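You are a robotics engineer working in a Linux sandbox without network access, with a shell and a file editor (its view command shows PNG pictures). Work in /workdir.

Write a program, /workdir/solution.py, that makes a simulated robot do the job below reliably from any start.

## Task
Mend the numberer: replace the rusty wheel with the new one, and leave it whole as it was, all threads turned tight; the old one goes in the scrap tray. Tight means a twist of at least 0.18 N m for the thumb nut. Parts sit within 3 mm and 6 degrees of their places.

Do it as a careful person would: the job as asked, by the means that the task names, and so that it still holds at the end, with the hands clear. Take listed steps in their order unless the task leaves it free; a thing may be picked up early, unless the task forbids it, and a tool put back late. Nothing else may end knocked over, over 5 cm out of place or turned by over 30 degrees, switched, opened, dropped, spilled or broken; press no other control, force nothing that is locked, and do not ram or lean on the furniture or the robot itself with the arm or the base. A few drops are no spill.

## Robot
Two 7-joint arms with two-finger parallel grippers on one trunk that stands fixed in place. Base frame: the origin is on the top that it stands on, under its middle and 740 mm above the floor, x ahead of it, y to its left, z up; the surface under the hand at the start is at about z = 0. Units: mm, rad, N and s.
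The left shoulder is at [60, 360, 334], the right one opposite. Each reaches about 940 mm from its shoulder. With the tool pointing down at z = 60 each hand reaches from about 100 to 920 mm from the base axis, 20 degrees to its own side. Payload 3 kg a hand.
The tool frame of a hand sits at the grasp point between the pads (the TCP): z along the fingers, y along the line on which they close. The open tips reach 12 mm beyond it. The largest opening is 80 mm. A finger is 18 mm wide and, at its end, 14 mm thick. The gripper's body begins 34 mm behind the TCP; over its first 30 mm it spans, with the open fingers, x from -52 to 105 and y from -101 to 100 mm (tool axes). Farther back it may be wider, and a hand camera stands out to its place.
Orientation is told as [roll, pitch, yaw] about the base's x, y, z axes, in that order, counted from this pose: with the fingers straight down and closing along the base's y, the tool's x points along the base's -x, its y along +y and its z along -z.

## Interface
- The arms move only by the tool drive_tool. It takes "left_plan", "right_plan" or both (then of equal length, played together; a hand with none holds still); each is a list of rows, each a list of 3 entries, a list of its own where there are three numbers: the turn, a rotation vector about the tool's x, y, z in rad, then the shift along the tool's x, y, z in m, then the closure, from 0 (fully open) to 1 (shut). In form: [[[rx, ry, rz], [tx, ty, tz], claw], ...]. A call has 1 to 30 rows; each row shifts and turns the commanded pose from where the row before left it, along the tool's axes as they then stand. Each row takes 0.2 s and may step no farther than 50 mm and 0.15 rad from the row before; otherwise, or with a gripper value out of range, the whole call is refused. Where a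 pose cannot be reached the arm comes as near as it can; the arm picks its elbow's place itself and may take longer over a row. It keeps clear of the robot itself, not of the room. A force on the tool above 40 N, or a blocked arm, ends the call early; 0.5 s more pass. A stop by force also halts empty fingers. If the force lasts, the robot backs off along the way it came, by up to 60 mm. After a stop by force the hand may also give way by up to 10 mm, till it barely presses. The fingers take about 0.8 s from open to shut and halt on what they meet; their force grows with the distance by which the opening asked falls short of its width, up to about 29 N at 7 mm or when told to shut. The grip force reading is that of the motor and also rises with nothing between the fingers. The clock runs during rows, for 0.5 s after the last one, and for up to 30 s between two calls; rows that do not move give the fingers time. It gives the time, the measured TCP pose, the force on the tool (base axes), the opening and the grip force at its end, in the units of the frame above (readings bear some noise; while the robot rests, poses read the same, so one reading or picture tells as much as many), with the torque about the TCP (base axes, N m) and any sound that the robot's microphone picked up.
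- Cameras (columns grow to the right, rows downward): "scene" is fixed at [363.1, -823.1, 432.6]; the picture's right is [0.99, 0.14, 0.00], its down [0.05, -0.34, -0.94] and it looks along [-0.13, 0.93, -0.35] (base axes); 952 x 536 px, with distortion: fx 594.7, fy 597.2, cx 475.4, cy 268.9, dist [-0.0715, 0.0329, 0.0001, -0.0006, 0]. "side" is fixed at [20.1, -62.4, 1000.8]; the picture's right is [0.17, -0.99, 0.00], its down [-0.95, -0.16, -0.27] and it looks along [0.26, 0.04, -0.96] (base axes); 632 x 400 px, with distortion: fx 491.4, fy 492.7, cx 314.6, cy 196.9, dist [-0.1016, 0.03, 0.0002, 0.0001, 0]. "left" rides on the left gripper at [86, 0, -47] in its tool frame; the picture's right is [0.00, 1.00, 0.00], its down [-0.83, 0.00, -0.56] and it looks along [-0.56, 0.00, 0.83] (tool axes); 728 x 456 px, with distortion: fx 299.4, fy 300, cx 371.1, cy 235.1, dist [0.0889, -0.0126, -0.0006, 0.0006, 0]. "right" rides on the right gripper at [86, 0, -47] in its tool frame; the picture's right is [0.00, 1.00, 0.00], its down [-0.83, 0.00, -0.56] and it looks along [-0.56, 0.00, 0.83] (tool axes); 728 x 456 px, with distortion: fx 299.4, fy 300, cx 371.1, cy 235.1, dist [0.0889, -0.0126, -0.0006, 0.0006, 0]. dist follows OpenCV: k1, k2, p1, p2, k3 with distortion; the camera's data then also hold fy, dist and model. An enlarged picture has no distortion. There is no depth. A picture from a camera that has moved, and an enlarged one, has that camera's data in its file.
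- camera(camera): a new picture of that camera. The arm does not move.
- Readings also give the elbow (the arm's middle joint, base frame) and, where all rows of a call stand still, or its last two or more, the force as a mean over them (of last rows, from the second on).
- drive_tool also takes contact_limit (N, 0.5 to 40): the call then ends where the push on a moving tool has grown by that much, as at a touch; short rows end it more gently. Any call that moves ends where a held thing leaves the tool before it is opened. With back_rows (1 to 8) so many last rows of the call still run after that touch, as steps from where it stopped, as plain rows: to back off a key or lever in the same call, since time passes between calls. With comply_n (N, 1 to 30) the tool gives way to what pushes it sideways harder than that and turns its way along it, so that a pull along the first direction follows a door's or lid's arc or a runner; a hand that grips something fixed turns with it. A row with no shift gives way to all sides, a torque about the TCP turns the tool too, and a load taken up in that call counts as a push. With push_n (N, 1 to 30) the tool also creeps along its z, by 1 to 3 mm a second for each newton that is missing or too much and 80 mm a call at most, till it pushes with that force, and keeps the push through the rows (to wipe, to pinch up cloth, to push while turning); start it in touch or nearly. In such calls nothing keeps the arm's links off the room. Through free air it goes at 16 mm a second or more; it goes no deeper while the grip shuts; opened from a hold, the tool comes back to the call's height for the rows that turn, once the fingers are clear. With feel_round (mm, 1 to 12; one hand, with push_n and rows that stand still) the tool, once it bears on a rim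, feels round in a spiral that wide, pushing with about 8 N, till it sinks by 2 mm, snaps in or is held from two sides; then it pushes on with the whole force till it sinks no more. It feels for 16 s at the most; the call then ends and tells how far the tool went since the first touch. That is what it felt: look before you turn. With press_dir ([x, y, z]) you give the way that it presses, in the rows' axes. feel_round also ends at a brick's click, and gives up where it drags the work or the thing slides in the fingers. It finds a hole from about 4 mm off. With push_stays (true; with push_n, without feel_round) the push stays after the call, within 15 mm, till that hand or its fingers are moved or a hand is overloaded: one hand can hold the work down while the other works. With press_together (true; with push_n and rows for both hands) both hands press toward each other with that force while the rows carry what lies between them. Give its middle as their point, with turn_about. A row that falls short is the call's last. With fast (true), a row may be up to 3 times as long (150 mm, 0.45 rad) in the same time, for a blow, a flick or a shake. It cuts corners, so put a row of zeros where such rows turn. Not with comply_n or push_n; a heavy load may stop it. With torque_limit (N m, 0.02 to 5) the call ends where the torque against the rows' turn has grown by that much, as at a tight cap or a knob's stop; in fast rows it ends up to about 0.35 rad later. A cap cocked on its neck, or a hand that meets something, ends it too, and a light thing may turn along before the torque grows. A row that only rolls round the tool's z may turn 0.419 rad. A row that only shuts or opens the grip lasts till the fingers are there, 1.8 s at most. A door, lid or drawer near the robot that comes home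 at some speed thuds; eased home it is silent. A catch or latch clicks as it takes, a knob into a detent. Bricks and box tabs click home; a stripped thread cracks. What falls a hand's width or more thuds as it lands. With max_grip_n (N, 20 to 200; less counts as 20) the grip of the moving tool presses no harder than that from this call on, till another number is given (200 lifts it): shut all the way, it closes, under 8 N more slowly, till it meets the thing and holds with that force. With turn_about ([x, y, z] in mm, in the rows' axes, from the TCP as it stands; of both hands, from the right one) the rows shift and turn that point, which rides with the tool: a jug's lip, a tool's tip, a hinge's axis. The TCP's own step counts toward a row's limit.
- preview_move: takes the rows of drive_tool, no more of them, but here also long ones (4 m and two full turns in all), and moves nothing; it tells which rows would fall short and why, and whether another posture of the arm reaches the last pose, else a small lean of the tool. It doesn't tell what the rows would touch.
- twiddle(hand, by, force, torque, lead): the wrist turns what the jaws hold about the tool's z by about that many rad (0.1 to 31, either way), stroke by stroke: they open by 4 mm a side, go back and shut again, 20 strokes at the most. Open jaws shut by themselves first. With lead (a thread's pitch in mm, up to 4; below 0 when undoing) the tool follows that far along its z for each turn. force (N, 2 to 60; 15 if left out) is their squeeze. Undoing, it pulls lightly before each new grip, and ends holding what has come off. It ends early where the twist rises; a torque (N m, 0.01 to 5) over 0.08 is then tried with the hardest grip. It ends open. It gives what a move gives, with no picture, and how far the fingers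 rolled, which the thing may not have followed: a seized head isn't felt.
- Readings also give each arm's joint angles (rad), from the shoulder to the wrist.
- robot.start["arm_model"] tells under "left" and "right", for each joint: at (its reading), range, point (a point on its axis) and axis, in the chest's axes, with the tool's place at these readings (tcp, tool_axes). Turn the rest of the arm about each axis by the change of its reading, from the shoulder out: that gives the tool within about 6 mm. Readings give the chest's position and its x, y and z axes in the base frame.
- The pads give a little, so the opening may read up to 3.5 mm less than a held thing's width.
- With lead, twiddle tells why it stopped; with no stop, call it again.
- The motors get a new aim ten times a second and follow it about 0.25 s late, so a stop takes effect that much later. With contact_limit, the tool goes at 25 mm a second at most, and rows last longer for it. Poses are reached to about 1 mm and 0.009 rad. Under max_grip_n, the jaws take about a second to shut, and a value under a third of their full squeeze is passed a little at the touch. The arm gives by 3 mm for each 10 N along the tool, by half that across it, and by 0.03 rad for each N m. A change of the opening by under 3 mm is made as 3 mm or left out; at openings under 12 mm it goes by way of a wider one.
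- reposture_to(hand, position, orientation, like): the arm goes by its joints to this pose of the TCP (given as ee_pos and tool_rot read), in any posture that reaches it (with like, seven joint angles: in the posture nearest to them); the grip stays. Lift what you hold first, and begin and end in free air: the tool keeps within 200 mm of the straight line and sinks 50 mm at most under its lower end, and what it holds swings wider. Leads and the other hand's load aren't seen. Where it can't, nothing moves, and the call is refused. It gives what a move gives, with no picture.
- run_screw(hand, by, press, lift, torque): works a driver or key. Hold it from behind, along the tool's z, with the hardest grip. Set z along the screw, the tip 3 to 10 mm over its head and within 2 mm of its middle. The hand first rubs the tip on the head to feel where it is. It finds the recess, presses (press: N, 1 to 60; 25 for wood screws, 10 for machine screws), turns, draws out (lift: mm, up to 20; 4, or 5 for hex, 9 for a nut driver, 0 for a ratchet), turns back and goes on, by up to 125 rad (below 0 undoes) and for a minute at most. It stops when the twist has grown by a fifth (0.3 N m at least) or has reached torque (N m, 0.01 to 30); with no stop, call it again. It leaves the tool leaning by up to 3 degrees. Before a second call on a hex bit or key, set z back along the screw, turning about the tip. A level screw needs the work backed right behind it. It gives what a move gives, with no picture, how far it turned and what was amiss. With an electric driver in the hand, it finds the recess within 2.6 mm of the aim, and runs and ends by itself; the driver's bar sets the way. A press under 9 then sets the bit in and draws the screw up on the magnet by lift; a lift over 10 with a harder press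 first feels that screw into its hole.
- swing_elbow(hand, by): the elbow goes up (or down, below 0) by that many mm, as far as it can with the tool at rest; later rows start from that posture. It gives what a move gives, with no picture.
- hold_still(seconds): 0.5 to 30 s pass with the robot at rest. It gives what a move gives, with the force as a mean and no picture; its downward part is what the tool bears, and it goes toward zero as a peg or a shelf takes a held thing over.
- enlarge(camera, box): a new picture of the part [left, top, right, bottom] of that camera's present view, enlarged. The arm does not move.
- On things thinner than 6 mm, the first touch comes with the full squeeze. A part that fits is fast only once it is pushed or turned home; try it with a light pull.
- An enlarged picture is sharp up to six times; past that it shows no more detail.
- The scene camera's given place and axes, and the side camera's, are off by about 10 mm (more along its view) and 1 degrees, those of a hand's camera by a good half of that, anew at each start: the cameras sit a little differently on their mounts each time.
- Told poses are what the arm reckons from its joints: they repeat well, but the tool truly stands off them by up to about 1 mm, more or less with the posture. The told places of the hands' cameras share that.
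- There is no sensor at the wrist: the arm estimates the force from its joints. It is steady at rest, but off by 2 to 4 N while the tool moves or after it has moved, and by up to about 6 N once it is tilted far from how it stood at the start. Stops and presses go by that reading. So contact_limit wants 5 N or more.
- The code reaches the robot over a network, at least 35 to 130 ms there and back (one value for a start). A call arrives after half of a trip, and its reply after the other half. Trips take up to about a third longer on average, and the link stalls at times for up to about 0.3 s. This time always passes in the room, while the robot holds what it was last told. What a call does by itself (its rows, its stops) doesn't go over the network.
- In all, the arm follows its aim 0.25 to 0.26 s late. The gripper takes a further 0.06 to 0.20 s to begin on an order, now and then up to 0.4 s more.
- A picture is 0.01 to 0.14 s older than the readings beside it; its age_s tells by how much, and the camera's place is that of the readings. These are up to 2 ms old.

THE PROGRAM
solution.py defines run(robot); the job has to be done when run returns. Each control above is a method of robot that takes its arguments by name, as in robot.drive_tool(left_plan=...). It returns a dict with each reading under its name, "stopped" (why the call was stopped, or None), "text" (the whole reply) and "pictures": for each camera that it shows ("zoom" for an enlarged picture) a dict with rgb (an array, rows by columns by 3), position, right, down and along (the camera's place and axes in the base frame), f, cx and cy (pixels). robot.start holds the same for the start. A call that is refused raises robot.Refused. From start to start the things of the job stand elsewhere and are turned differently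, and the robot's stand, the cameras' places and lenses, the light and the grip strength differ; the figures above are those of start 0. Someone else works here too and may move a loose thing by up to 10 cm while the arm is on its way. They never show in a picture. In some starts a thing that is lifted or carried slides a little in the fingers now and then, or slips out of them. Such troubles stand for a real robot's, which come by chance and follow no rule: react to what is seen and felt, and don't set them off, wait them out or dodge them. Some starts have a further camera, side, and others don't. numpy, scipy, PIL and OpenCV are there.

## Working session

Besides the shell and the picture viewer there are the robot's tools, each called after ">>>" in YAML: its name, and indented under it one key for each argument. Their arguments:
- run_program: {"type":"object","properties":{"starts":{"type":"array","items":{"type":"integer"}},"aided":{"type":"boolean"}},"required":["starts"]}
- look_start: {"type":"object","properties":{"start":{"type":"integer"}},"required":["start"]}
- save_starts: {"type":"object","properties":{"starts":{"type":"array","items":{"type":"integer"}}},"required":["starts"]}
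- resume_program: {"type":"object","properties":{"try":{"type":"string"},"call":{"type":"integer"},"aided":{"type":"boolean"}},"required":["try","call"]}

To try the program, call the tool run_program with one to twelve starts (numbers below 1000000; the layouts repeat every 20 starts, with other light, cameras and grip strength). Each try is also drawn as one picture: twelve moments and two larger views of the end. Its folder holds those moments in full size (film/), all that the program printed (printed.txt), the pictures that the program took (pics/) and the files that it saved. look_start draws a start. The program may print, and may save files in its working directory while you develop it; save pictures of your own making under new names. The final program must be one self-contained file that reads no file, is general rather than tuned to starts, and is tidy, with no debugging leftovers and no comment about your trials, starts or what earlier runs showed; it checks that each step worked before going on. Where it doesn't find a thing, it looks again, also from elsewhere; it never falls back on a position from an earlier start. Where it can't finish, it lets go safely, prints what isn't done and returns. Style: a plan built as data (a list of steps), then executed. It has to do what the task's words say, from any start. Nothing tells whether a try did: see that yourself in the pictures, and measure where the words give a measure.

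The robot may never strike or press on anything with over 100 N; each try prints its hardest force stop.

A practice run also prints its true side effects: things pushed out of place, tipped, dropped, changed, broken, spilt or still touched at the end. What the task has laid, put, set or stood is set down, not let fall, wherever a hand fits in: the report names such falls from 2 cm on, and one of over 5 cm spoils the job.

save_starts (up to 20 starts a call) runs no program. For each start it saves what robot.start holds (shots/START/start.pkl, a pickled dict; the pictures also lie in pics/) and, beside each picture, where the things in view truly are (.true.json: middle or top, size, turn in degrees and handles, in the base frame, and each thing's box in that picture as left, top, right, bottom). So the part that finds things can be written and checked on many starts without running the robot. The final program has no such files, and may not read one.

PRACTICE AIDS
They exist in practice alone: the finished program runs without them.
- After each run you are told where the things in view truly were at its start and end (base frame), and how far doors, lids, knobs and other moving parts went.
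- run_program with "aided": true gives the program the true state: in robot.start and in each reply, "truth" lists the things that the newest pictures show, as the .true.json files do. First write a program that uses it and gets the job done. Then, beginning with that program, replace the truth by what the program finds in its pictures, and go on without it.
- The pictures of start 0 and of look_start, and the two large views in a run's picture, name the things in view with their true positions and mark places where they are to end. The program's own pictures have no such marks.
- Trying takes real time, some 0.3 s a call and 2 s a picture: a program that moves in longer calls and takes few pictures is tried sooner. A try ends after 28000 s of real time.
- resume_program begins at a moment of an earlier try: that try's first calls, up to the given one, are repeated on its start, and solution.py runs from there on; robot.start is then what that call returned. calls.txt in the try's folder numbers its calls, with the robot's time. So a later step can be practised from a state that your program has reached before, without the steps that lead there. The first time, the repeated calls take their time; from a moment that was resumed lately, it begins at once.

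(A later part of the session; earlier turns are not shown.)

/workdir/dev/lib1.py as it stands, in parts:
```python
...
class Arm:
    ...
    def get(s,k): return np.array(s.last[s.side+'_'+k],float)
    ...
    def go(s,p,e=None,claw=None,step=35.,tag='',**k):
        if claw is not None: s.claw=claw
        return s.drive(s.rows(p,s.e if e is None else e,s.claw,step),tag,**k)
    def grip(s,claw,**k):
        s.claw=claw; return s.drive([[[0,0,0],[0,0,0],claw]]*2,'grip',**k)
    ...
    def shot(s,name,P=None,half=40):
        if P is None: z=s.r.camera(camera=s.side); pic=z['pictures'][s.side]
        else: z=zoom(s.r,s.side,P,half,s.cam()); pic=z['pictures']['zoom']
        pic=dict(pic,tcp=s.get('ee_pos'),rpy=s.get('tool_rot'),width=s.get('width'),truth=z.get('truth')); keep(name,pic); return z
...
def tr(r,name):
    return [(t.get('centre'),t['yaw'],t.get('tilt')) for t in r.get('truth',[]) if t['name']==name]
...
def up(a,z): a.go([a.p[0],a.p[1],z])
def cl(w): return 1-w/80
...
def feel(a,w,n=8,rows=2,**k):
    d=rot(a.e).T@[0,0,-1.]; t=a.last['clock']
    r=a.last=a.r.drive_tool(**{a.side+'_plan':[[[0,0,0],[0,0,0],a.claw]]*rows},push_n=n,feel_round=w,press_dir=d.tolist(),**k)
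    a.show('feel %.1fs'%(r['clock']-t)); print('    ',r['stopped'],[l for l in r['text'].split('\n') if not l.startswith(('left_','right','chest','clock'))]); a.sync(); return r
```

```bash
cd /workdir; grep -v "^fix\|^ t " runs/009_start0/printed.txt | cut -c1-420; tail -2 runs/009_start0/calls.txt
```

```text
--- offset [-2, 0]
ins t 269.4 cmd [281.24 -77.43  68.3 ] err [-0.34 -0.37 38.5 ] [ 3.  2. -1.] F [-1.2  1.6  1.4] T [-0.03 -0.28 -0.19] w 44.4 29.2 stopped in row 7 (left hand): the force on the tool changed by as much 
   bottom z 91.0 xy [-2.34 -0.37] [([283.0, -76.0, 97.0], -90.0, 0)]
feel 7.4s t 276.8 cmd [280.9 -77.8 106.8] err [  2.5   0.  -37. ] [-1.  4. -2.] F [0.6 2.8 1.7] T [-0.24 -0.08 -0.12] w 44.4 29.3 stopped in row 2 (left hand): it sank and bears again, or is held from 
     stopped in row 2 (left hand): it sank and bears again, or is held from two sides; the commanded pose is now the measured one ["left joints allow a turn about the tool's z of: [3.491, -2.443]", 'the left tool went since the first touch: [2.1, 0.0, -36.9]', 'stops so far: 4, the hardest at 50 N', 'stopped in row 2 (left hand): it sank and bears again, or is held from two sides; the commanded pose is now the measur
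   bottom z 54.0 xy [ 0.16 -0.37] [([285.0, -76.0, 60.0], -90.0, 0)]
--- offset [0, -2]
ins t 281.9 cmd [283.24 -79.43  68.3 ] err [ 0.56 -0.37 38.4 ] [ 2.  6. -3.] F [-0.3 -0.1  2.2] T [-0.15 -0.2   0.01] w 44.4 29.0 stopped in row 7 (left hand): the force on the tool changed by as much 
   bottom z 90.9 xy [ 0.56 -2.37] [([285.0, -78.0, 97.0], -90.0, 0)]
feel 7.9s t 289.8 cmd [283.8 -79.8 106.7] err [ -0.1   2.1 -36.8] [ 4. -3.  2.] F [0.  1.7 2.5] T [-0.01 -0.14 -0.22] w 44.4 28.9 stopped in row 2 (left hand): it sank and bears again, or is held from 
     stopped in row 2 (left hand): it sank and bears again, or is held from two sides; the commanded pose is now the measured one ["left joints allow a turn about the tool's z of: [3.491, -2.618]", 'the left tool went since the first touch: [-0.1, 2.4, -36.9]', 'stops so far: 4, the hardest at 50 N', 'stopped in row 2 (left hand): it sank and bears again, or is held from two sides; the commanded pose is now the measu
   bottom z 54.10000000000001 xy [ 0.46 -0.27] [([285.0, -75.0, 60.0], -90.0, 0)]
--- offset [2, 0]
ins t 294.8 cmd [285.24 -77.43  68.3 ] err [-0.14 -0.27 38.6 ] [-1.  2. -1.] F [-0.8  0.7  2.1] T [-0.2  -0.11 -0.14] w 44.4 29.0 stopped in row 7 (left hand): the force on the tool changed by as much 
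   bottom z 91.10000000000001 xy [ 1.86 -0.27] [([287.0, -75.0, 97.0], -90.0, 0)]
feel 5.9s t 300.7 cmd [285.1 -77.7 106.9] err [ -1.4   0.5 -37. ] [0. 0. 0.] F [0.5 0.7 1.6] T [-0.05  0.15 -0.03] w 44.4 29.1 stopped in row 2 (left hand): it sank and bears again, or is held from 
     stopped in row 2 (left hand): it sank and bears again, or is held from two sides; the commanded pose is now the measured one ["left joints allow a turn about the tool's z of: [3.491, -2.443]", 'the left tool went since the first touch: [-1.5, 0.6, -37.0]', 'stops so far: 4, the hardest at 50 N', 'stopped in row 2 (left hand): it sank and bears again, or is held from two sides; the commanded pose is now the measu
   bottom z 54.10000000000001 xy [0.46 0.23] [([285.0, -75.0, 60.0], -90.0, 0)]
--- offset [0, 2.5]
ins t 305.7 cmd [283.24 -74.93  68.3 ] err [ 0.36  0.23 38.2 ] [-2.  1.  0.] F [0.6 2.6 1.6] T [-0.14 -0.03 -0.38] w 44.4 29.3 stopped in row 7 (left hand): the force on the tool changed by as much 
   bottom z 90.7 xy [0.36 2.73] [([285.0, -72.0, 97.0], -90.0, 0)]
feel 6.7s t 312.4 cmd [283.6 -74.7 106.5] err [ 2.3 -2.4  0.2] [  6.   3. -16.] F [-0.1  2.4  2.4] T [-0.08 -0.12 -0.11] w 44.4 28.9 stopped in row 2 (left hand): it sank and bears again, or is held from 
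     stopped in row 2 (left hand): it sank and bears again, or is held from two sides; the commanded pose is now the measured one ["left joints allow a turn about the tool's z of: [3.316, -2.618]", 'the left tool went since the first touch: [2.1, -2.4, 0.0]', 'stops so far: 4, the hardest at 50 N', 'stopped in row 2 (left hand): it sank and bears again, or is held from two sides; the commanded pose is now the measure
   bottom z 90.9 xy [2.66 0.33] [([287.0, -75.0, 97.0], -91.0, 0)]
--- offset [1.2, 1.2]
ins t 316.5 cmd [284.44 -76.23  68.3 ] err [-0.44 -0.27 38.2 ] [4. 4. 0.] F [-0.1 -0.1  1.5] T [-0.04  0.09 -0.31] w 44.4 28.8 stopped in row 7 (left hand): the force on the tool changed by as much 
   bottom z 90.7 xy [0.76 0.93] [([286.0, -74.0, 97.0], -90.0, 0)]
feel 20.2s t 336.7 cmd [284.  -76.5 106.5] err [ -1.1  -0.6 -36.8] [ 3. -7. 13.] F [0.2 1.  0.9] T [-0.05 -0.14 -0.32] w 44.4 29.3 stopped in row 2 (left hand): it sank and bears again, or is held from 
     stopped in row 2 (left hand): it sank and bears again, or is held from two sides; the commanded pose is now the measured one ["left joints allow a turn about the tool's z of: [3.491, -2.443]", 'the left tool went since the first touch: [-1.0, 0.0, 0.0]', 'stops so far: 4, the hardest at 50 N', 'stopped in row 2 (left hand): it sank and bears again, or is held from two sides; the commanded pose is now the measure
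   bottom z 53.900000000000006 xy [-0.34  0.33] [([285.0, -75.0, 60.0], -89.0, 0)]
ins t 343.3 cmd [283.24 -77.43  68.3 ] err [-0.24 -0.27  1.5 ] [-1. -4. -3.] F [0.1 1.8 4. ] T [-0.19  0.1  -0.08] w 44.4 28.7 stopped in row 13 (left hand): the force on the tool changed by as muc 
grip t 344.5 cmd [283.  -77.7  69.8] err [ 0.   0.1 -0.1] [0. 0. 0.] F [0.3 2.1 3.7] T [-0.22  0.1  -0.07] w 58.4 0.0  
grip t 351.2 cmd [188.24  77.57  15.8 ] err [-1.24 -1.07  0.5 ] [0. 0. 0.] F [0.1 1.2 1.9] T [ 0.01 -0.18 -0.02] w 44.8 28.7  
ins2 t 358.0 cmd [283.24 -77.43  80.3 ] err [-0.44 -0.97  2.  ] [0. 1. 2.] F [-1.   2.3  2.7] T [ 0.04 -0.17 -0.18] w 44.8 28.9  
grip t 359.6 cmd [283.24 -77.43  80.3 ] err [-0.54 -0.77  2.1 ] [1. 4. 3.] F [-0.8  1.   0.5] T [ 0.03 -0.17 -0.14] w 57.6 0.2  
grip t 368.6 cmd [ 379. -251.   13.] err [ 0.  -0.2  0. ] [-2.  5.  2.] F [1.5 1.3 1.6] T [-0.21  0.15  0.08] w 29.6 28.9  
[([306.0, -75.0, 142.0], -90.0, 0)]
120 372.0 s drive_tool
121 372.1 s enlarge
```

```bash
cd /workdir; sed -i "s/print('    ',r\['stopped'\],\[l for l in r\['text'\].split('\\\\n') if not l.startswith(('left_','right','chest','clock'))\]); //" dev/lib1.py; cat dev/lib1.py > solution.py; cat >> solution.py <<'E'
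def run(robot):
    a=Arm(robot,'left'); S=np.array([285,-75,0.])
    g=S+[21,0,104]; a.p=np.array([g[0],g[1],150]); a.e=np.array([0,0,0.])
    for d in ([0,0,0],[1,0,0],[0,1,0],[-1.8,0,0],[0,-1.8,0],[0,0,.05],[2.6,0,0],[0,0,0]):
        print('--- offset',d)
        q=g+[d[0],d[1],0]
        a.go([q[0],q[1],128],[0,0,d[2]])
        r=a.go(q+[0,0,-1.5],step=5,contact_limit=10,tag='ins')
        print('   bottom z',a.get('ee_pos')[2]-13,'xy',(a.get('ee_pos')-g)[:2],tr(r,'brass bridge'))
        if a.get('ee_pos')[2]>106:
            r=feel(a,3); print('   bottom z',a.get('ee_pos')[2]-13,'xy',(a.get('ee_pos')-g)[:2],tr(r,'brass bridge'))
        a.go([a.p[0],a.p[1],128],step=8)
    a.go([g[0],g[1],128]); r=a.go(g+[0,0,-1.5],step=5,contact_limit=10,tag='ins')
    if a.get('ee_pos')[2]>106: feel(a,3)
    a.grip(cl(44)); up(a,150); a.go(S+[0,0,140]); a.shot('stud0',S+[15,0,100],40);  a.go(S+[0,0,140],[0,.66,-2.2]); a.shot('stud1',S+[15,0,100],40)
    a.go([401,41,150],[0,0,-1.]); a.go([401,41,30]); a.go([401,41,17],step=5); a.grip(1.); up(a,150); a.go(S+[0,0,150],[0,0,-3.5]); print(tr(a.shot('nut_in',a.p,25),'thumb nut'))
    for d in ([0,0],[1,0],[0,-2],[-3,0]):
        print('--- nut offset',d)
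        a.go(S+[d[0],d[1],133]); r=a.go(S+[d[0],d[1],120],step=3,contact_limit=6,tag='ins'); print('   bottom z',a.get('ee_pos')[2]-17,'xy',(a.get('ee_pos')-S)[:2],tr(r,'thumb nut')); up(a,133)
E
```

```text
(no output)
```

>>> resume_program:
  try: "runs/009_start0"
  call: 121
  aided: true

```text
start 0: the program ran to its end; ended at 469 s after 56 calls; force stops 0; side effects: head nut is still touched; picture: runs/010_start0/film.png
truly, at the start (base frame, mm): wheel middle [285.0, -75.0, 36.0], turned -90.0 degrees; wheel middle [285.0, -75.0, 48.0], turned -90.0 degrees; wheel middle [285.0, 45.0, 6.0], turned 158.0 degrees; wheel middle [285.0, -75.0, 72.0], turned -90.0 degrees; wheel middle [285.0, -75.0, 84.0], turned -90.0 degrees; brass bridge middle [306.0, -75.0, 96.0], turned -90.0 degrees; thumb nut middle [285.0, -75.0, 108.0], turned -90.0 degrees; rusty wheel middle [285.0, -75.0, 60.0], turned -90.0 degrees; scrap tray top [368.0, 188.0, 4.0], turned -61.0 degrees; numberer leaflet middle [553.0, -175.0, 133.0], turned -91.0 degrees; scrap tray middle [368.0, 188.0, 16.0], turned -61.0 degrees
truly, at the end (base frame, mm): wheel middle [285.0, -75.0, 36.0], turned -90.0 degrees; wheel middle [285.0, -75.0, 48.0], turned -90.0 degrees; wheel middle [285.0, 45.0, 6.0], turned 158.0 degrees; wheel middle [285.0, -75.0, 72.0], turned -90.0 degrees; wheel middle [285.0, -75.0, 84.0], turned -90.0 degrees; brass bridge middle [306.0, -75.0, 96.0], turned -90.0 degrees; thumb nut middle [282.0, -76.0, 123.0], turned 175.0 degrees; rusty wheel middle [285.0, -76.0, 60.0], turned -90.0 degrees; scrap tray top [368.0, 188.0, 4.0], turned -61.0 degrees; numberer leaflet middle [553.0, -175.0, 133.0], turned -91.0 degrees; scrap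 tray middle [368.0, 188.0, 16.0], turned -61.0 degrees
3.6 0.0  
grip t 450.9 cmd [401.  41.  17.] err [-0.2  0.4  1. ] [0. 0. 0.] F [0.4 1.9 1.4] T [-0.25  0.01 -0.07] w 28.0 29.1  
 t 452.3 cmd [401.  41. 150.] err [-0.6  0.4  0.6] [-1.  2.  0.] F [-0.3  1.5  2.6] T [-0.12  0.02 -0.13] w 28.0 28.8  
 t 456.9 cmd [285. -75. 150.] err [0.1 0.  0.2] [ 2. -1.  8.] F [-0.8  1.3  1.1] T [-0.27 -0.13  0.12] w 28.0 29.1  
[([285.0, -75.0, 141.0], 176.0, 0)]
--- nut offset [0, 0]
 t 457.8 cmd [285. -75. 133.] err [-0.5  0.   0.2] [-3. -2. -3.] F [-0.2  0.9  1.9] T [-0.44 -0.09  0.11] w 28.0 28.7  
ins t 459.3 cmd [285. -75. 120.] err [ 0.  -0.1  5.6] [0. 0. 1.] F [-1.6  1.6  1.4] T [-0.3  -0.12  0.16] w 28.0 28.8 stopped in row 5 (left hand): the force on the tool changed by as much 
   bottom z 108.6 xy [ 0.  -0.1] [([285.0, -75.0, 116.0], 175.0, 0)]
 t 460.1 cmd [285.  -75.1 133. ] err [-0.4  0.1  0.4] [-1. -2. -2.] F [0.1 0.5 0.1] T [-0.2  -0.08  0.12] w 28.0 29.4  
--- nut offset [1, 0]
 t 460.9 cmd [286. -75. 133.] err [-0.2  0.3 -0.2] [ 0.  0. -0.] F [ 0.7 -0.2 -0.2] T [-0.17 -0.05  0.14] w 28.0 28.3  
ins t 462.4 cmd [286. -75. 120.] err [-0.8 -0.4  5.7] [-1. -2. -0.] F [0.  2.  1.8] T [-0.21  0.05  0.22] w 28.0 28.8 stopped in row 4 (left hand): the force on the tool changed by as much 
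   bottom z 108.7 xy [ 0.2 -0.4] [([285.0, -75.0, 116.0], 176.0, 0)]
 t 463.2 cmd [285.2 -75.4 133. ] err [0.9 0.5 0.1] [ 0. -0. -0.] F [1.1 1.2 0.9] T [-0.04  0.08  0.17] w 28.0 29.0  
--- nut offset [0, -2]
 t 464.0 cmd [285. -77. 133.] err [ 0.1  0.7 -0.4] [ 1.  2. -2.] F [1.5 0.9 0.6] T [-0.08  0.1   0.14] w 28.0 29.0  
ins t 465.5 cmd [285. -77. 120.] err [0.2 1.7 5.7] [4. 1. 0.] F [-2.   3.6  2.5] T [ 0.   -0.16  0.17] w 28.0 28.9 stopped in row 4 (left hand): the force on the tool changed by as much 
   bottom z 108.7 xy [ 0.2 -0.3] [([285.0, -75.0, 116.0], 175.0, 0)]
 t 466.3 cmd [285.2 -75.3 133. ] err [-0.2 -1.5  0.3] [-4. -3. -2.] F [-0.6  0.8  1.8] T [-0.13 -0.09 -0.14] w 28.0 28.9  
--- nut offset [-3, 0]
 t 467.1 cmd [282. -75. 133.] err [ 0.5 -1.1 -0.2] [-3.  1. -0.] F [-0.5  1.   1.5] T [-0.15 -0.08 -0.16] w 28.0 29.1  
ins t 468.4 cmd [282. -75. 120.] err [ 0.3 -1.   8.2] [-3.  1. -0.] F [-0.4  1.3  0.8] T [-0.12 -0.15 -0.04] w 28.0 29.2 stopped in row 4 (left hand): the force on the tool changed by as much 
   bottom z 111.19999999999999 xy [-2.7 -1. ] [([282.0, -76.0, 119.0], 175.0, 0)]
 t 469.2 cmd [282.3 -76.  133. ] err [ 0.2 -0.1 -0.3] [ 0.  0. -2.] F [-0.7  1.6  0.8] T [-0.09  0.   -0.14] w 28.0 28.4
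```

```bash
cd /workdir; grep -v "^fix\|^ t " runs/010_start0/printed.txt | cut -c1-200; tail -2 runs/010_start0/calls.txt
```

```text
--- offset [0, 0, 0]
ins t 375.1 cmd [306.  -75.  102.5] err [-0.6 -0.6  1.3] [2. 4. 2.] F [0.1 1.2 2.5] T [-0.02  0.19  0.16] w 29.6 28.5 stopped in row 6 (left hand): the force on the tool changed by as much 
   bottom z 90.8 xy [-0.6 -0.6] [([306.0, -76.0, 96.0], -90.0, 0)]
--- offset [1, 0, 0]
ins t 378.5 cmd [307.  -75.  102.5] err [ 1.1 -0.2 20. ] [4. 2. 2.] F [ 0.3  1.2 -0.4] T [-0.08  0.04  0.01] w 29.6 28.6 stopped in row 3 (left hand): the force on the tool changed by as much 
   bottom z 109.5 xy [ 2.1 -0.2] [([308.0, -75.0, 114.0], -90.0, 1)]
feel 4.0s t 382.5 cmd [308.1 -75.2 122.5] err [ -2.    0.  -18.9] [  1. -23.  10.] F [-0.2  0.8  2.4] T [-0.09 -0.03  0.04] w 29.6 28.7 stopped in row 2 (left hand): it sank and bears again, or is hel
   bottom z 90.6 xy [ 0.1 -0.2] [([307.0, -75.0, 96.0], -89.0, 0)]
--- offset [0, 1, 0]
ins t 386.4 cmd [306.  -74.  102.5] err [-0.3 -1.   1.4] [ 4. -5.  4.] F [0.5 1.4 2.5] T [-0.19  0.04  0.13] w 29.6 28.5  
   bottom z 90.9 xy [-0.3  0. ] [([306.0, -75.0, 96.0], -90.0, 1)]
--- offset [-1.8, 0, 0]
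ins t 390.4 cmd [304.2 -75.  102.5] err [ 0.5 -0.8 11.2] [-0. -9. -4.] F [3.7 0.8 0.7] T [-0.18  0.19  0.  ] w 29.6 28.9 stopped in row 6 (left hand): the force on the tool changed by as much 
   bottom z 100.7 xy [-1.3 -0.8] [([305.0, -76.0, 106.0], -90.0, 0)]
feel 15.6s t 406.0 cmd [304.7 -75.8 113.7] err [  1.6   1.3 -10.3] [-7. 14. -3.] F [0.3 1.1 2.3] T [-0.1  -0.19  0.  ] w 29.6 28.7 stopped in row 2 (left hand): it sank and bears again, or is held fro
   bottom z 90.4 xy [0.3 0.5] [([306.0, -74.0, 96.0], -90.0, 0)]
--- offset [0, -1.8, 0]
ins t 409.5 cmd [306.  -76.8 102.5] err [ 0.3  1.  18.8] [0. 0. 0.] F [-0.2  1.1 -0.9] T [-0.18 -0.2   0.06] w 29.6 28.5 stopped in row 3 (left hand): the force on the tool changed by as much 
   bottom z 108.3 xy [ 0.3 -0.8] [([307.0, -76.0, 114.0], -90.0, 0)]
feel 3.4s t 412.9 cmd [306.3 -75.8 121.3] err [ -0.3   0.3 -17.9] [2. 3. 9.] F [0.2 1.2 0.8] T [-0.19  0.03  0.15] w 29.6 28.7 stopped in row 2 (left hand): it sank and bears again, or is held from 
   bottom z 90.4 xy [ 0.  -0.5] [([306.0, -75.0, 96.0], -89.0, 0)]
--- offset [0, 0, 0.05]
ins t 416.8 cmd [306.  -75.  102.5] err [-0.3  0.2 10.3] [-7. -2. -5.] F [ 0.2  0.6 -1.5] T [-0.04 -0.03  0.03] w 29.6 29.1 stopped in row 6 (left hand): the force on the tool changed by as much 
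   bottom z 99.8 xy [-0.3  0.2] [([306.0, -75.0, 105.0], -88.0, 1)]
feel 2.8s t 419.6 cmd [305.7 -74.8 112.8] err [ 0.3 -0.2 -9.6] [  3.   7. -29.] F [ 0.4  1.9 -0.4] T [-0.17  0.12  0.07] w 29.6 28.2 stopped in row 2 (left hand): it sank and bears again, or is held f
   bottom z 90.2 xy [0. 0.] [([306.0, -75.0, 96.0], -89.0, 0)]
--- offset [2.6, 0, 0]
ins t 423.1 cmd [308.6 -75.  102.5] err [ 0.4  0.6 20. ] [-3.  0.  0.] F [-0.3  0.  -0.3] T [-0.16  0.05  0.08] w 29.6 29.2 stopped in row 3 (left hand): the force on the tool changed by as much 
   bottom z 109.5 xy [3.  0.6] [([309.0, -74.0, 115.0], -90.0, 0)]
feel 5.0s t 428.1 cmd [309.  -74.4 122.5] err [ -2.6  -0.7 -19.5] [ 1. -2. 19.] F [-0.2  1.6  1.4] T [-0.08  0.06  0.22] w 29.6 29.0 stopped in row 2 (left hand): it sank and bears again, or is held f
   bottom z 90.0 xy [ 0.4 -0.1] [([307.0, -75.0, 96.0], -89.0, 0)]
--- offset [0, 0, 0]
ins t 432.1 cmd [306.  -75.  102.5] err [ 0.4 -0.3  0.6] [-2. -2.  2.] F [-1.8  1.  -0.2] T [-0.24 -0.15  0.04] w 29.6 28.9  
   bottom z 90.1 xy [ 0.4 -0.3] [([307.0, -75.0, 96.0], -90.0, 0)]
ins t 436.3 cmd [306.  -75.  102.5] err [-0.3  0.   0.9] [-2. -2.  2.] F [-0.2  1.1 -1.2] T [-0.18 -0.05 -0.05] w 29.6 28.9  
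grip t 437.7 cmd [306.  -75.  102.5] err [-0.3  0.1  0.7] [-2. -2.  2.] F [-0.3  1.   0.6] T [-0.18 -0.06 -0.06] w 43.6 0.0  
grip t 450.9 cmd [401.  41.  17.] err [-0.2  0.4  1. ] [0. 0. 0.] F [0.4 1.9 1.4] T [-0.25  0.01 -0.07] w 28.0 29.1  
[([285.0, -75.0, 141.0], 176.0, 0)]
--- nut offset [0, 0]
ins t 459.3 cmd [285. -75. 120.] err [ 0.  -0.1  5.6] [0. 0. 1.] F [-1.6  1.6  1.4] T [-0.3  -0.12  0.16] w 28.0 28.8 stopped in row 5 (left hand): the force on the tool changed by as much 
   bottom z 108.6 xy [ 0.  -0.1] [([285.0, -75.0, 116.0], 175.0, 0)]
--- nut offset [1, 0]
ins t 462.4 cmd [286. -75. 120.] err [-0.8 -0.4  5.7] [-1. -2. -0.] F [0.  2.  1.8] T [-0.21  0.05  0.22] w 28.0 28.8 stopped in row 4 (left hand): the force on the tool changed by as much 
   bottom z 108.7 xy [ 0.2 -0.4] [([285.0, -75.0, 116.0], 176.0, 0)]
--- nut offset [0, -2]
ins t 465.5 cmd [285. -77. 120.] err [0.2 1.7 5.7] [4. 1. 0.] F [-2.   3.6  2.5] T [ 0.   -0.16  0.17] w 28.0 28.9 stopped in row 4 (left hand): the force on the tool changed by as much 
   bottom z 108.7 xy [ 0.2 -0.3] [([285.0, -75.0, 116.0], 175.0, 0)]
--- nut offset [-3, 0]
ins t 468.4 cmd [282. -75. 120.] err [ 0.3 -1.   8.2] [-3.  1. -0.] F [-0.4  1.3  0.8] T [-0.12 -0.15 -0.04] w 28.0 29.2 stopped in row 4 (left hand): the force on the tool changed by as much 
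   bottom z 111.19999999999999 xy [-2.7 -1. ] [([282.0, -76.0, 119.0], 175.0, 0)]
176 468.4 s drive_tool
177 469.2 s drive_tool
```

```bash
cd /workdir && ls && ls dev runs && cat dev/lib1.py && cat solution.py | tail -80
```

```text
dev
pics
runs
shots
solution.py
start0
dev:
ba.py
ba1.py
ba2.py
d0.png
d1.png
d10.png
d11.png
d2.png
d3.png
d4.png
d5.png
d6.png
d7.png
d8.png
d9.png
e0.png
e1.png
e2.png
e3.png
e4.png
e5.png
e6.png
kin.py
lib0.py
lib1.py
m.png
m2.png
m_scene.png
m_side.png
mont.py
mount0.npy
truth.py

runs:
002_start0
003_start0
004_start0
005_start0
006_start0
007_start0
008_start0
009_start0
010_start0
import numpy as np, cv2, pickle, math
from scipy.spatial.transform import Rotation as Rot
np.set_printoptions(precision=2,suppress=True,linewidth=200)
R0=np.diag([-1.,1.,-1.])
def rot(rpy): return Rot.from_euler('xyz',rpy).as_matrix()@R0
class Arm:
    def __init__(s,robot,side,yaw=0.):
        s.r=robot; s.side=side; s.last=robot.start; s.claw=1-s.last[side+'_width']/80
        if s.last[side+'_finger_force']>5: s.claw=1.
        s.e=np.array([0,0,yaw]); s.sync()
    def get(s,k): return np.array(s.last[s.side+'_'+k],float)
    def sync(s):
        s.p=s.get('ee_pos'); e=s.get('tool_rot'); q=s.get('joint angles')
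        guess=(q[6]-q[0]-q[2]-q[4]*0.5)*(1 if s.side=='left' else -1)
        e[2]+=2*np.pi*round((guess-e[2])/2/np.pi); s.e=e
    def rows(s,p,e,claw,step=35.,astep=.13):
        p=np.array(p,float); e=np.array(e,float)
        n=max(1,math.ceil(np.linalg.norm(p-s.p)/step),math.ceil(np.linalg.norm(e-s.e)/astep))
        out=[];Rc=rot(s.e)
        for i in range(1,n+1):
            Rn=rot(s.e+(e-s.e)*i/n)
            out.append([Rot.from_matrix(Rc.T@Rn).as_rotvec().tolist(),(Rc.T@(p-s.p)/n/1000).tolist(),claw]); Rc=Rn
        s.p=p; s.e=e
        return out
    def drive(s,rows,tag='',**k):
        for i in range(0,len(rows),30):
            s.last=s.r.drive_tool(**{s.side+'_plan':rows[i:i+30]},**k)
            if s.last['stopped']: break
        s.show(tag)
        if s.last['stopped']: s.sync()
        return s.last
    def show(s,tag=''):
        l=s.last;h=s.side
        print(tag,'t',l['clock'],'cmd',s.p,'err',s.get('ee_pos')-s.p,1000*Rot.from_matrix(rot(s.get('tool_rot'))@rot(s.e).T).as_rotvec().round(3),'F',s.get('ft_force'),'T',s.get('torque'),'w',l[h+'_width'],l[h+'_finger_force'],(l['stopped'] or '')[:70],[v for k,v in l.items() if 'sound' in k or 'hear' in k] or '')
    def go(s,p,e=None,claw=None,step=35.,tag='',**k):
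        if claw is not None: s.claw=claw
        return s.drive(s.rows(p,s.e if e is None else e,s.claw,step),tag,**k)
    def grip(s,claw,**k):
        s.claw=claw; return s.drive([[[0,0,0],[0,0,0],claw]]*2,'grip',**k)
    def cam(s):
        R=rot(s.get('tool_rot')); p=s.get('ee_pos'); pic=dict(s.r.start['pictures'].get(s.side) or {}) 
        if not pic: pic=dict(f=299.4,cx=371.1,cy=235.1,rgb=np.zeros((456,728,3)))
        pic.update(position=p+R@[86,0,-47],right=R@[0,1,0],down=R@[-.8265,0,-.5628],along=R@[-.5628,0,.8265]); return pic
    def shot(s,name,P=None,half=40):
        if P is None: z=s.r.camera(camera=s.side); pic=z['pictures'][s.side]
        else: z=zoom(s.r,s.side,P,half,s.cam()); pic=z['pictures']['zoom']
        pic=dict(pic,tcp=s.get('ee_pos'),rpy=s.get('tool_rot'),width=s.get('width'),truth=z.get('truth')); keep(name,pic); return z
def proj(pic,P):
    d=np.array(P,float)-pic['position']
    x=d@pic['right']/(d@pic['along']);y=d@pic['down']/(d@pic['along'])
    k=pic.get('dist')
    if k is not None:
        r2=x*x+y*y; q=1+k[0]*r2+k[1]*r2*r2
        x,y=x*q+2*k[2]*x*y+k[3]*(r2+2*x*x),y*q+k[2]*(r2+2*y*y)+2*k[3]*x*y
    return np.stack([pic['cx']+pic['f']*x,pic['cy']+pic.get('fy',pic['f'])*y],-1)
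def keep(name,pic):
    pickle.dump(pic,open(name+'.pkl','wb')); cv2.imwrite(name+'.png',pic['rgb'][...,::-1])
def tr(r,name):
    return [(t.get('centre'),t['yaw'],t.get('tilt')) for t in r.get('truth',[]) if t['name']==name]
def zoom(robot,cam,P,half,pic):
    u,v=proj(pic,P); h=half*pic['f']/((np.array(P)-pic['position'])@pic['along'])
    H,W=pic['rgb'].shape[:2]; w=h*W/H
    return robot.enlarge(camera=cam,box=[int(max(0,u-w)),int(max(0,v-h)),int(min(W,u+w)),int(min(H,v+h))])
def brief(r): return [l for l in r['text'].split('\n') if not l.startswith(('right','chest'))]
def scene(robot,name,P,half=70):
    if 'scene' not in robot.start['pictures']: robot.start['pictures']['scene']=robot.camera(camera='scene')['pictures']['scene']
    z=zoom(robot,'scene',P,half,robot.start['pictures']['scene']); keep(name,z['pictures']['zoom']); return z
def tcp_for(base,yaw,lean):
    if lean==0: return np.array(base,float)+[0,0,12.8]
    return np.array(base,float)+[3*np.cos(yaw),3*np.sin(yaw),15.8]
def up(a,z): a.go([a.p[0],a.p[1],z])
def cl(w): return 1-w/80
def exact(a,p,e=None,tol=.45,**k):
    p=np.array(p,float); a.go(p,e,**k)
    for i in range(3):
        d=a.get('ee_pos')-p
        if np.linalg.norm(d)<tol: break
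        a.p=p+d*.8; a.go(p,tag='fix')
def feel(a,w,n=8,rows=2,**k):
    d=rot(a.e).T@[0,0,-1.]; t=a.last['clock']
    r=a.last=a.r.drive_tool(**{a.side+'_plan':[[[0,0,0],[0,0,0],a.claw]]*rows},push_n=n,feel_round=w,press_dir=d.tolist(),**k)
    a.show('feel %.1fs'%(r['clock']-t)); a.sync(); return r
            out.append([Rot.from_matrix(Rc.T@Rn).as_rotvec().tolist(),(Rc.T@(p-s.p)/n/1000).tolist(),claw]); Rc=Rn
        s.p=p; s.e=e
        return out
    def drive(s,rows,tag='',**k):
        for i in range(0,len(rows),30):
            s.last=s.r.drive_tool(**{s.side+'_plan':rows[i:i+30]},**k)
            if s.last['stopped']: break
        s.show(tag)
        if s.last['stopped']: s.sync()
        return s.last
    def show(s,tag=''):
        l=s.last;h=s.side
        print(tag,'t',l['clock'],'cmd',s.p,'err',s.get('ee_pos')-s.p,1000*Rot.from_matrix(rot(s.get('tool_rot'))@rot(s.e).T).as_rotvec().round(3),'F',s.get('ft_force'),'T',s.get('torque'),'w',l[h+'_width'],l[h+'_finger_force'],(l['stopped'] or '')[:70],[v for k,v in l.items() if 'sound' in k or 'hear' in k] or '')
    def go(s,p,e=None,claw=None,step=35.,tag='',**k):
        if claw is not None: s.claw=claw
        return s.drive(s.rows(p,s.e if e is None else e,s.claw,step),tag,**k)
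    def grip(s,claw,**k):
        s.claw=claw; return s.drive([[[0,0,0],[0,0,0],claw]]*2,'grip',**k)
    def cam(s):
        R=rot(s.get('tool_rot')); p=s.get('ee_pos'); pic=dict(s.r.start['pictures'].get(s.side) or {}) 
        if not pic: pic=dict(f=299.4,cx=371.1,cy=235.1,rgb=np.zeros((456,728,3)))
        pic.update(position=p+R@[86,0,-47],right=R@[0,1,0],down=R@[-.8265,0,-.5628],along=R@[-.5628,0,.8265]); return pic
    def shot(s,name,P=None,half=40):
        if P is None: z=s.r.camera(camera=s.side); pic=z['pictures'][s.side]
        else: z=zoom(s.r,s.side,P,half,s.cam()); pic=z['pictures']['zoom']
        pic=dict(pic,tcp=s.get('ee_pos'),rpy=s.get('tool_rot'),width=s.get('width'),truth=z.get('truth')); keep(name,pic); return z
def proj(pic,P):
    d=np.array(P,float)-pic['position']
    x=d@pic['right']/(d@pic['along']);y=d@pic['down']/(d@pic['along'])
    k=pic.get('dist')
    if k is not None:
        r2=x*x+y*y; q=1+k[0]*r2+k[1]*r2*r2
        x,y=x*q+2*k[2]*x*y+k[3]*(r2+2*x*x),y*q+k[2]*(r2+2*y*y)+2*k[3]*x*y
    return np.stack([pic['cx']+pic['f']*x,pic['cy']+pic.get('fy',pic['f'])*y],-1)
def keep(name,pic):
    pickle.dump(pic,open(name+'.pkl','wb')); cv2.imwrite(name+'.png',pic['rgb'][...,::-1])
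def tr(r,name):
    return [(t.get('centre'),t['yaw'],t.get('tilt')) for t in r.get('truth',[]) if t['name']==name]
def zoom(robot,cam,P,half,pic):
    u,v=proj(pic,P); h=half*pic['f']/((np.array(P)-pic['position'])@pic['along'])
    H,W=pic['rgb'].shape[:2]; w=h*W/H
    return robot.enlarge(camera=cam,box=[int(max(0,u-w)),int(max(0,v-h)),int(min(W,u+w)),int(min(H,v+h))])
def brief(r): return [l for l in r['text'].split('\n') if not l.startswith(('right','chest'))]
def scene(robot,name,P,half=70):
    if 'scene' not in robot.start['pictures']: robot.start['pictures']['scene']=robot.camera(camera='scene')['pictures']['scene']
    z=zoom(robot,'scene',P,half,robot.start['pictures']['scene']); keep(name,z['pictures']['zoom']); return z
def tcp_for(base,yaw,lean):
    if lean==0: return np.array(base,float)+[0,0,12.8]
    return np.array(base,float)+[3*np.cos(yaw),3*np.sin(yaw),15.8]
def up(a,z): a.go([a.p[0],a.p[1],z])
def cl(w): return 1-w/80
def exact(a,p,e=None,tol=.45,**k):
    p=np.array(p,float); a.go(p,e,**k)
    for i in range(3):
        d=a.get('ee_pos')-p
        if np.linalg.norm(d)<tol: break
        a.p=p+d*.8; a.go(p,tag='fix')
def feel(a,w,n=8,rows=2,**k):
    d=rot(a.e).T@[0,0,-1.]; t=a.last['clock']
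    r=a.last=a.r.drive_tool(**{a.side+'_plan':[[[0,0,0],[0,0,0],a.claw]]*rows},push_n=n,feel_round=w,press_dir=d.tolist(),**k)
    a.show('feel %.1fs'%(r['clock']-t)); a.sync(); return r
def run(robot):
    a=Arm(robot,'left'); S=np.array([285,-75,0.])
    g=S+[21,0,104]; a.p=np.array([g[0],g[1],150]); a.e=np.array([0,0,0.])
    for d in ([0,0,0],[1,0,0],[0,1,0],[-1.8,0,0],[0,-1.8,0],[0,0,.05],[2.6,0,0],[0,0,0]):
        print('--- offset',d)
        q=g+[d[0],d[1],0]
        a.go([q[0],q[1],128],[0,0,d[2]])
        r=a.go(q+[0,0,-1.5],step=5,contact_limit=10,tag='ins')
        print('   bottom z',a.get('ee_pos')[2]-13,'xy',(a.get('ee_pos')-g)[:2],tr(r,'brass bridge'))
        if a.get('ee_pos')[2]>106:
            r=feel(a,3); print('   bottom z',a.get('ee_pos')[2]-13,'xy',(a.get('ee_pos')-g)[:2],tr(r,'brass bridge'))
        a.go([a.p[0],a.p[1],128],step=8)
    a.go([g[0],g[1],128]); r=a.go(g+[0,0,-1.5],step=5,contact_limit=10,tag='ins')
    if a.get('ee_pos')[2]>106: feel(a,3)
    a.grip(cl(44)); up(a,150); a.go(S+[0,0,140]); a.shot('stud0',S+[15,0,100],40);  a.go(S+[0,0,140],[0,.66,-2.2]); a.shot('stud1',S+[15,0,100],40)
    a.go([401,41,150],[0,0,-1.]); a.go([401,41,30]); a.go([401,41,17],step=5); a.grip(1.); up(a,150); a.go(S+[0,0,150],[0,0,-3.5]); print(tr(a.shot('nut_in',a.p,25),'thumb nut'))
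    for d in ([0,0],[1,0],[0,-2],[-3,0]):
        print('--- nut offset',d)
        a.go(S+[d[0],d[1],133]); r=a.go(S+[d[0],d[1],120],step=3,contact_limit=6,tag='ins'); print('   bottom z',a.get('ee_pos')[2]-17,'xy',(a.get('ee_pos')-S)[:2],tr(r,'thumb nut')); up(a,133)
```

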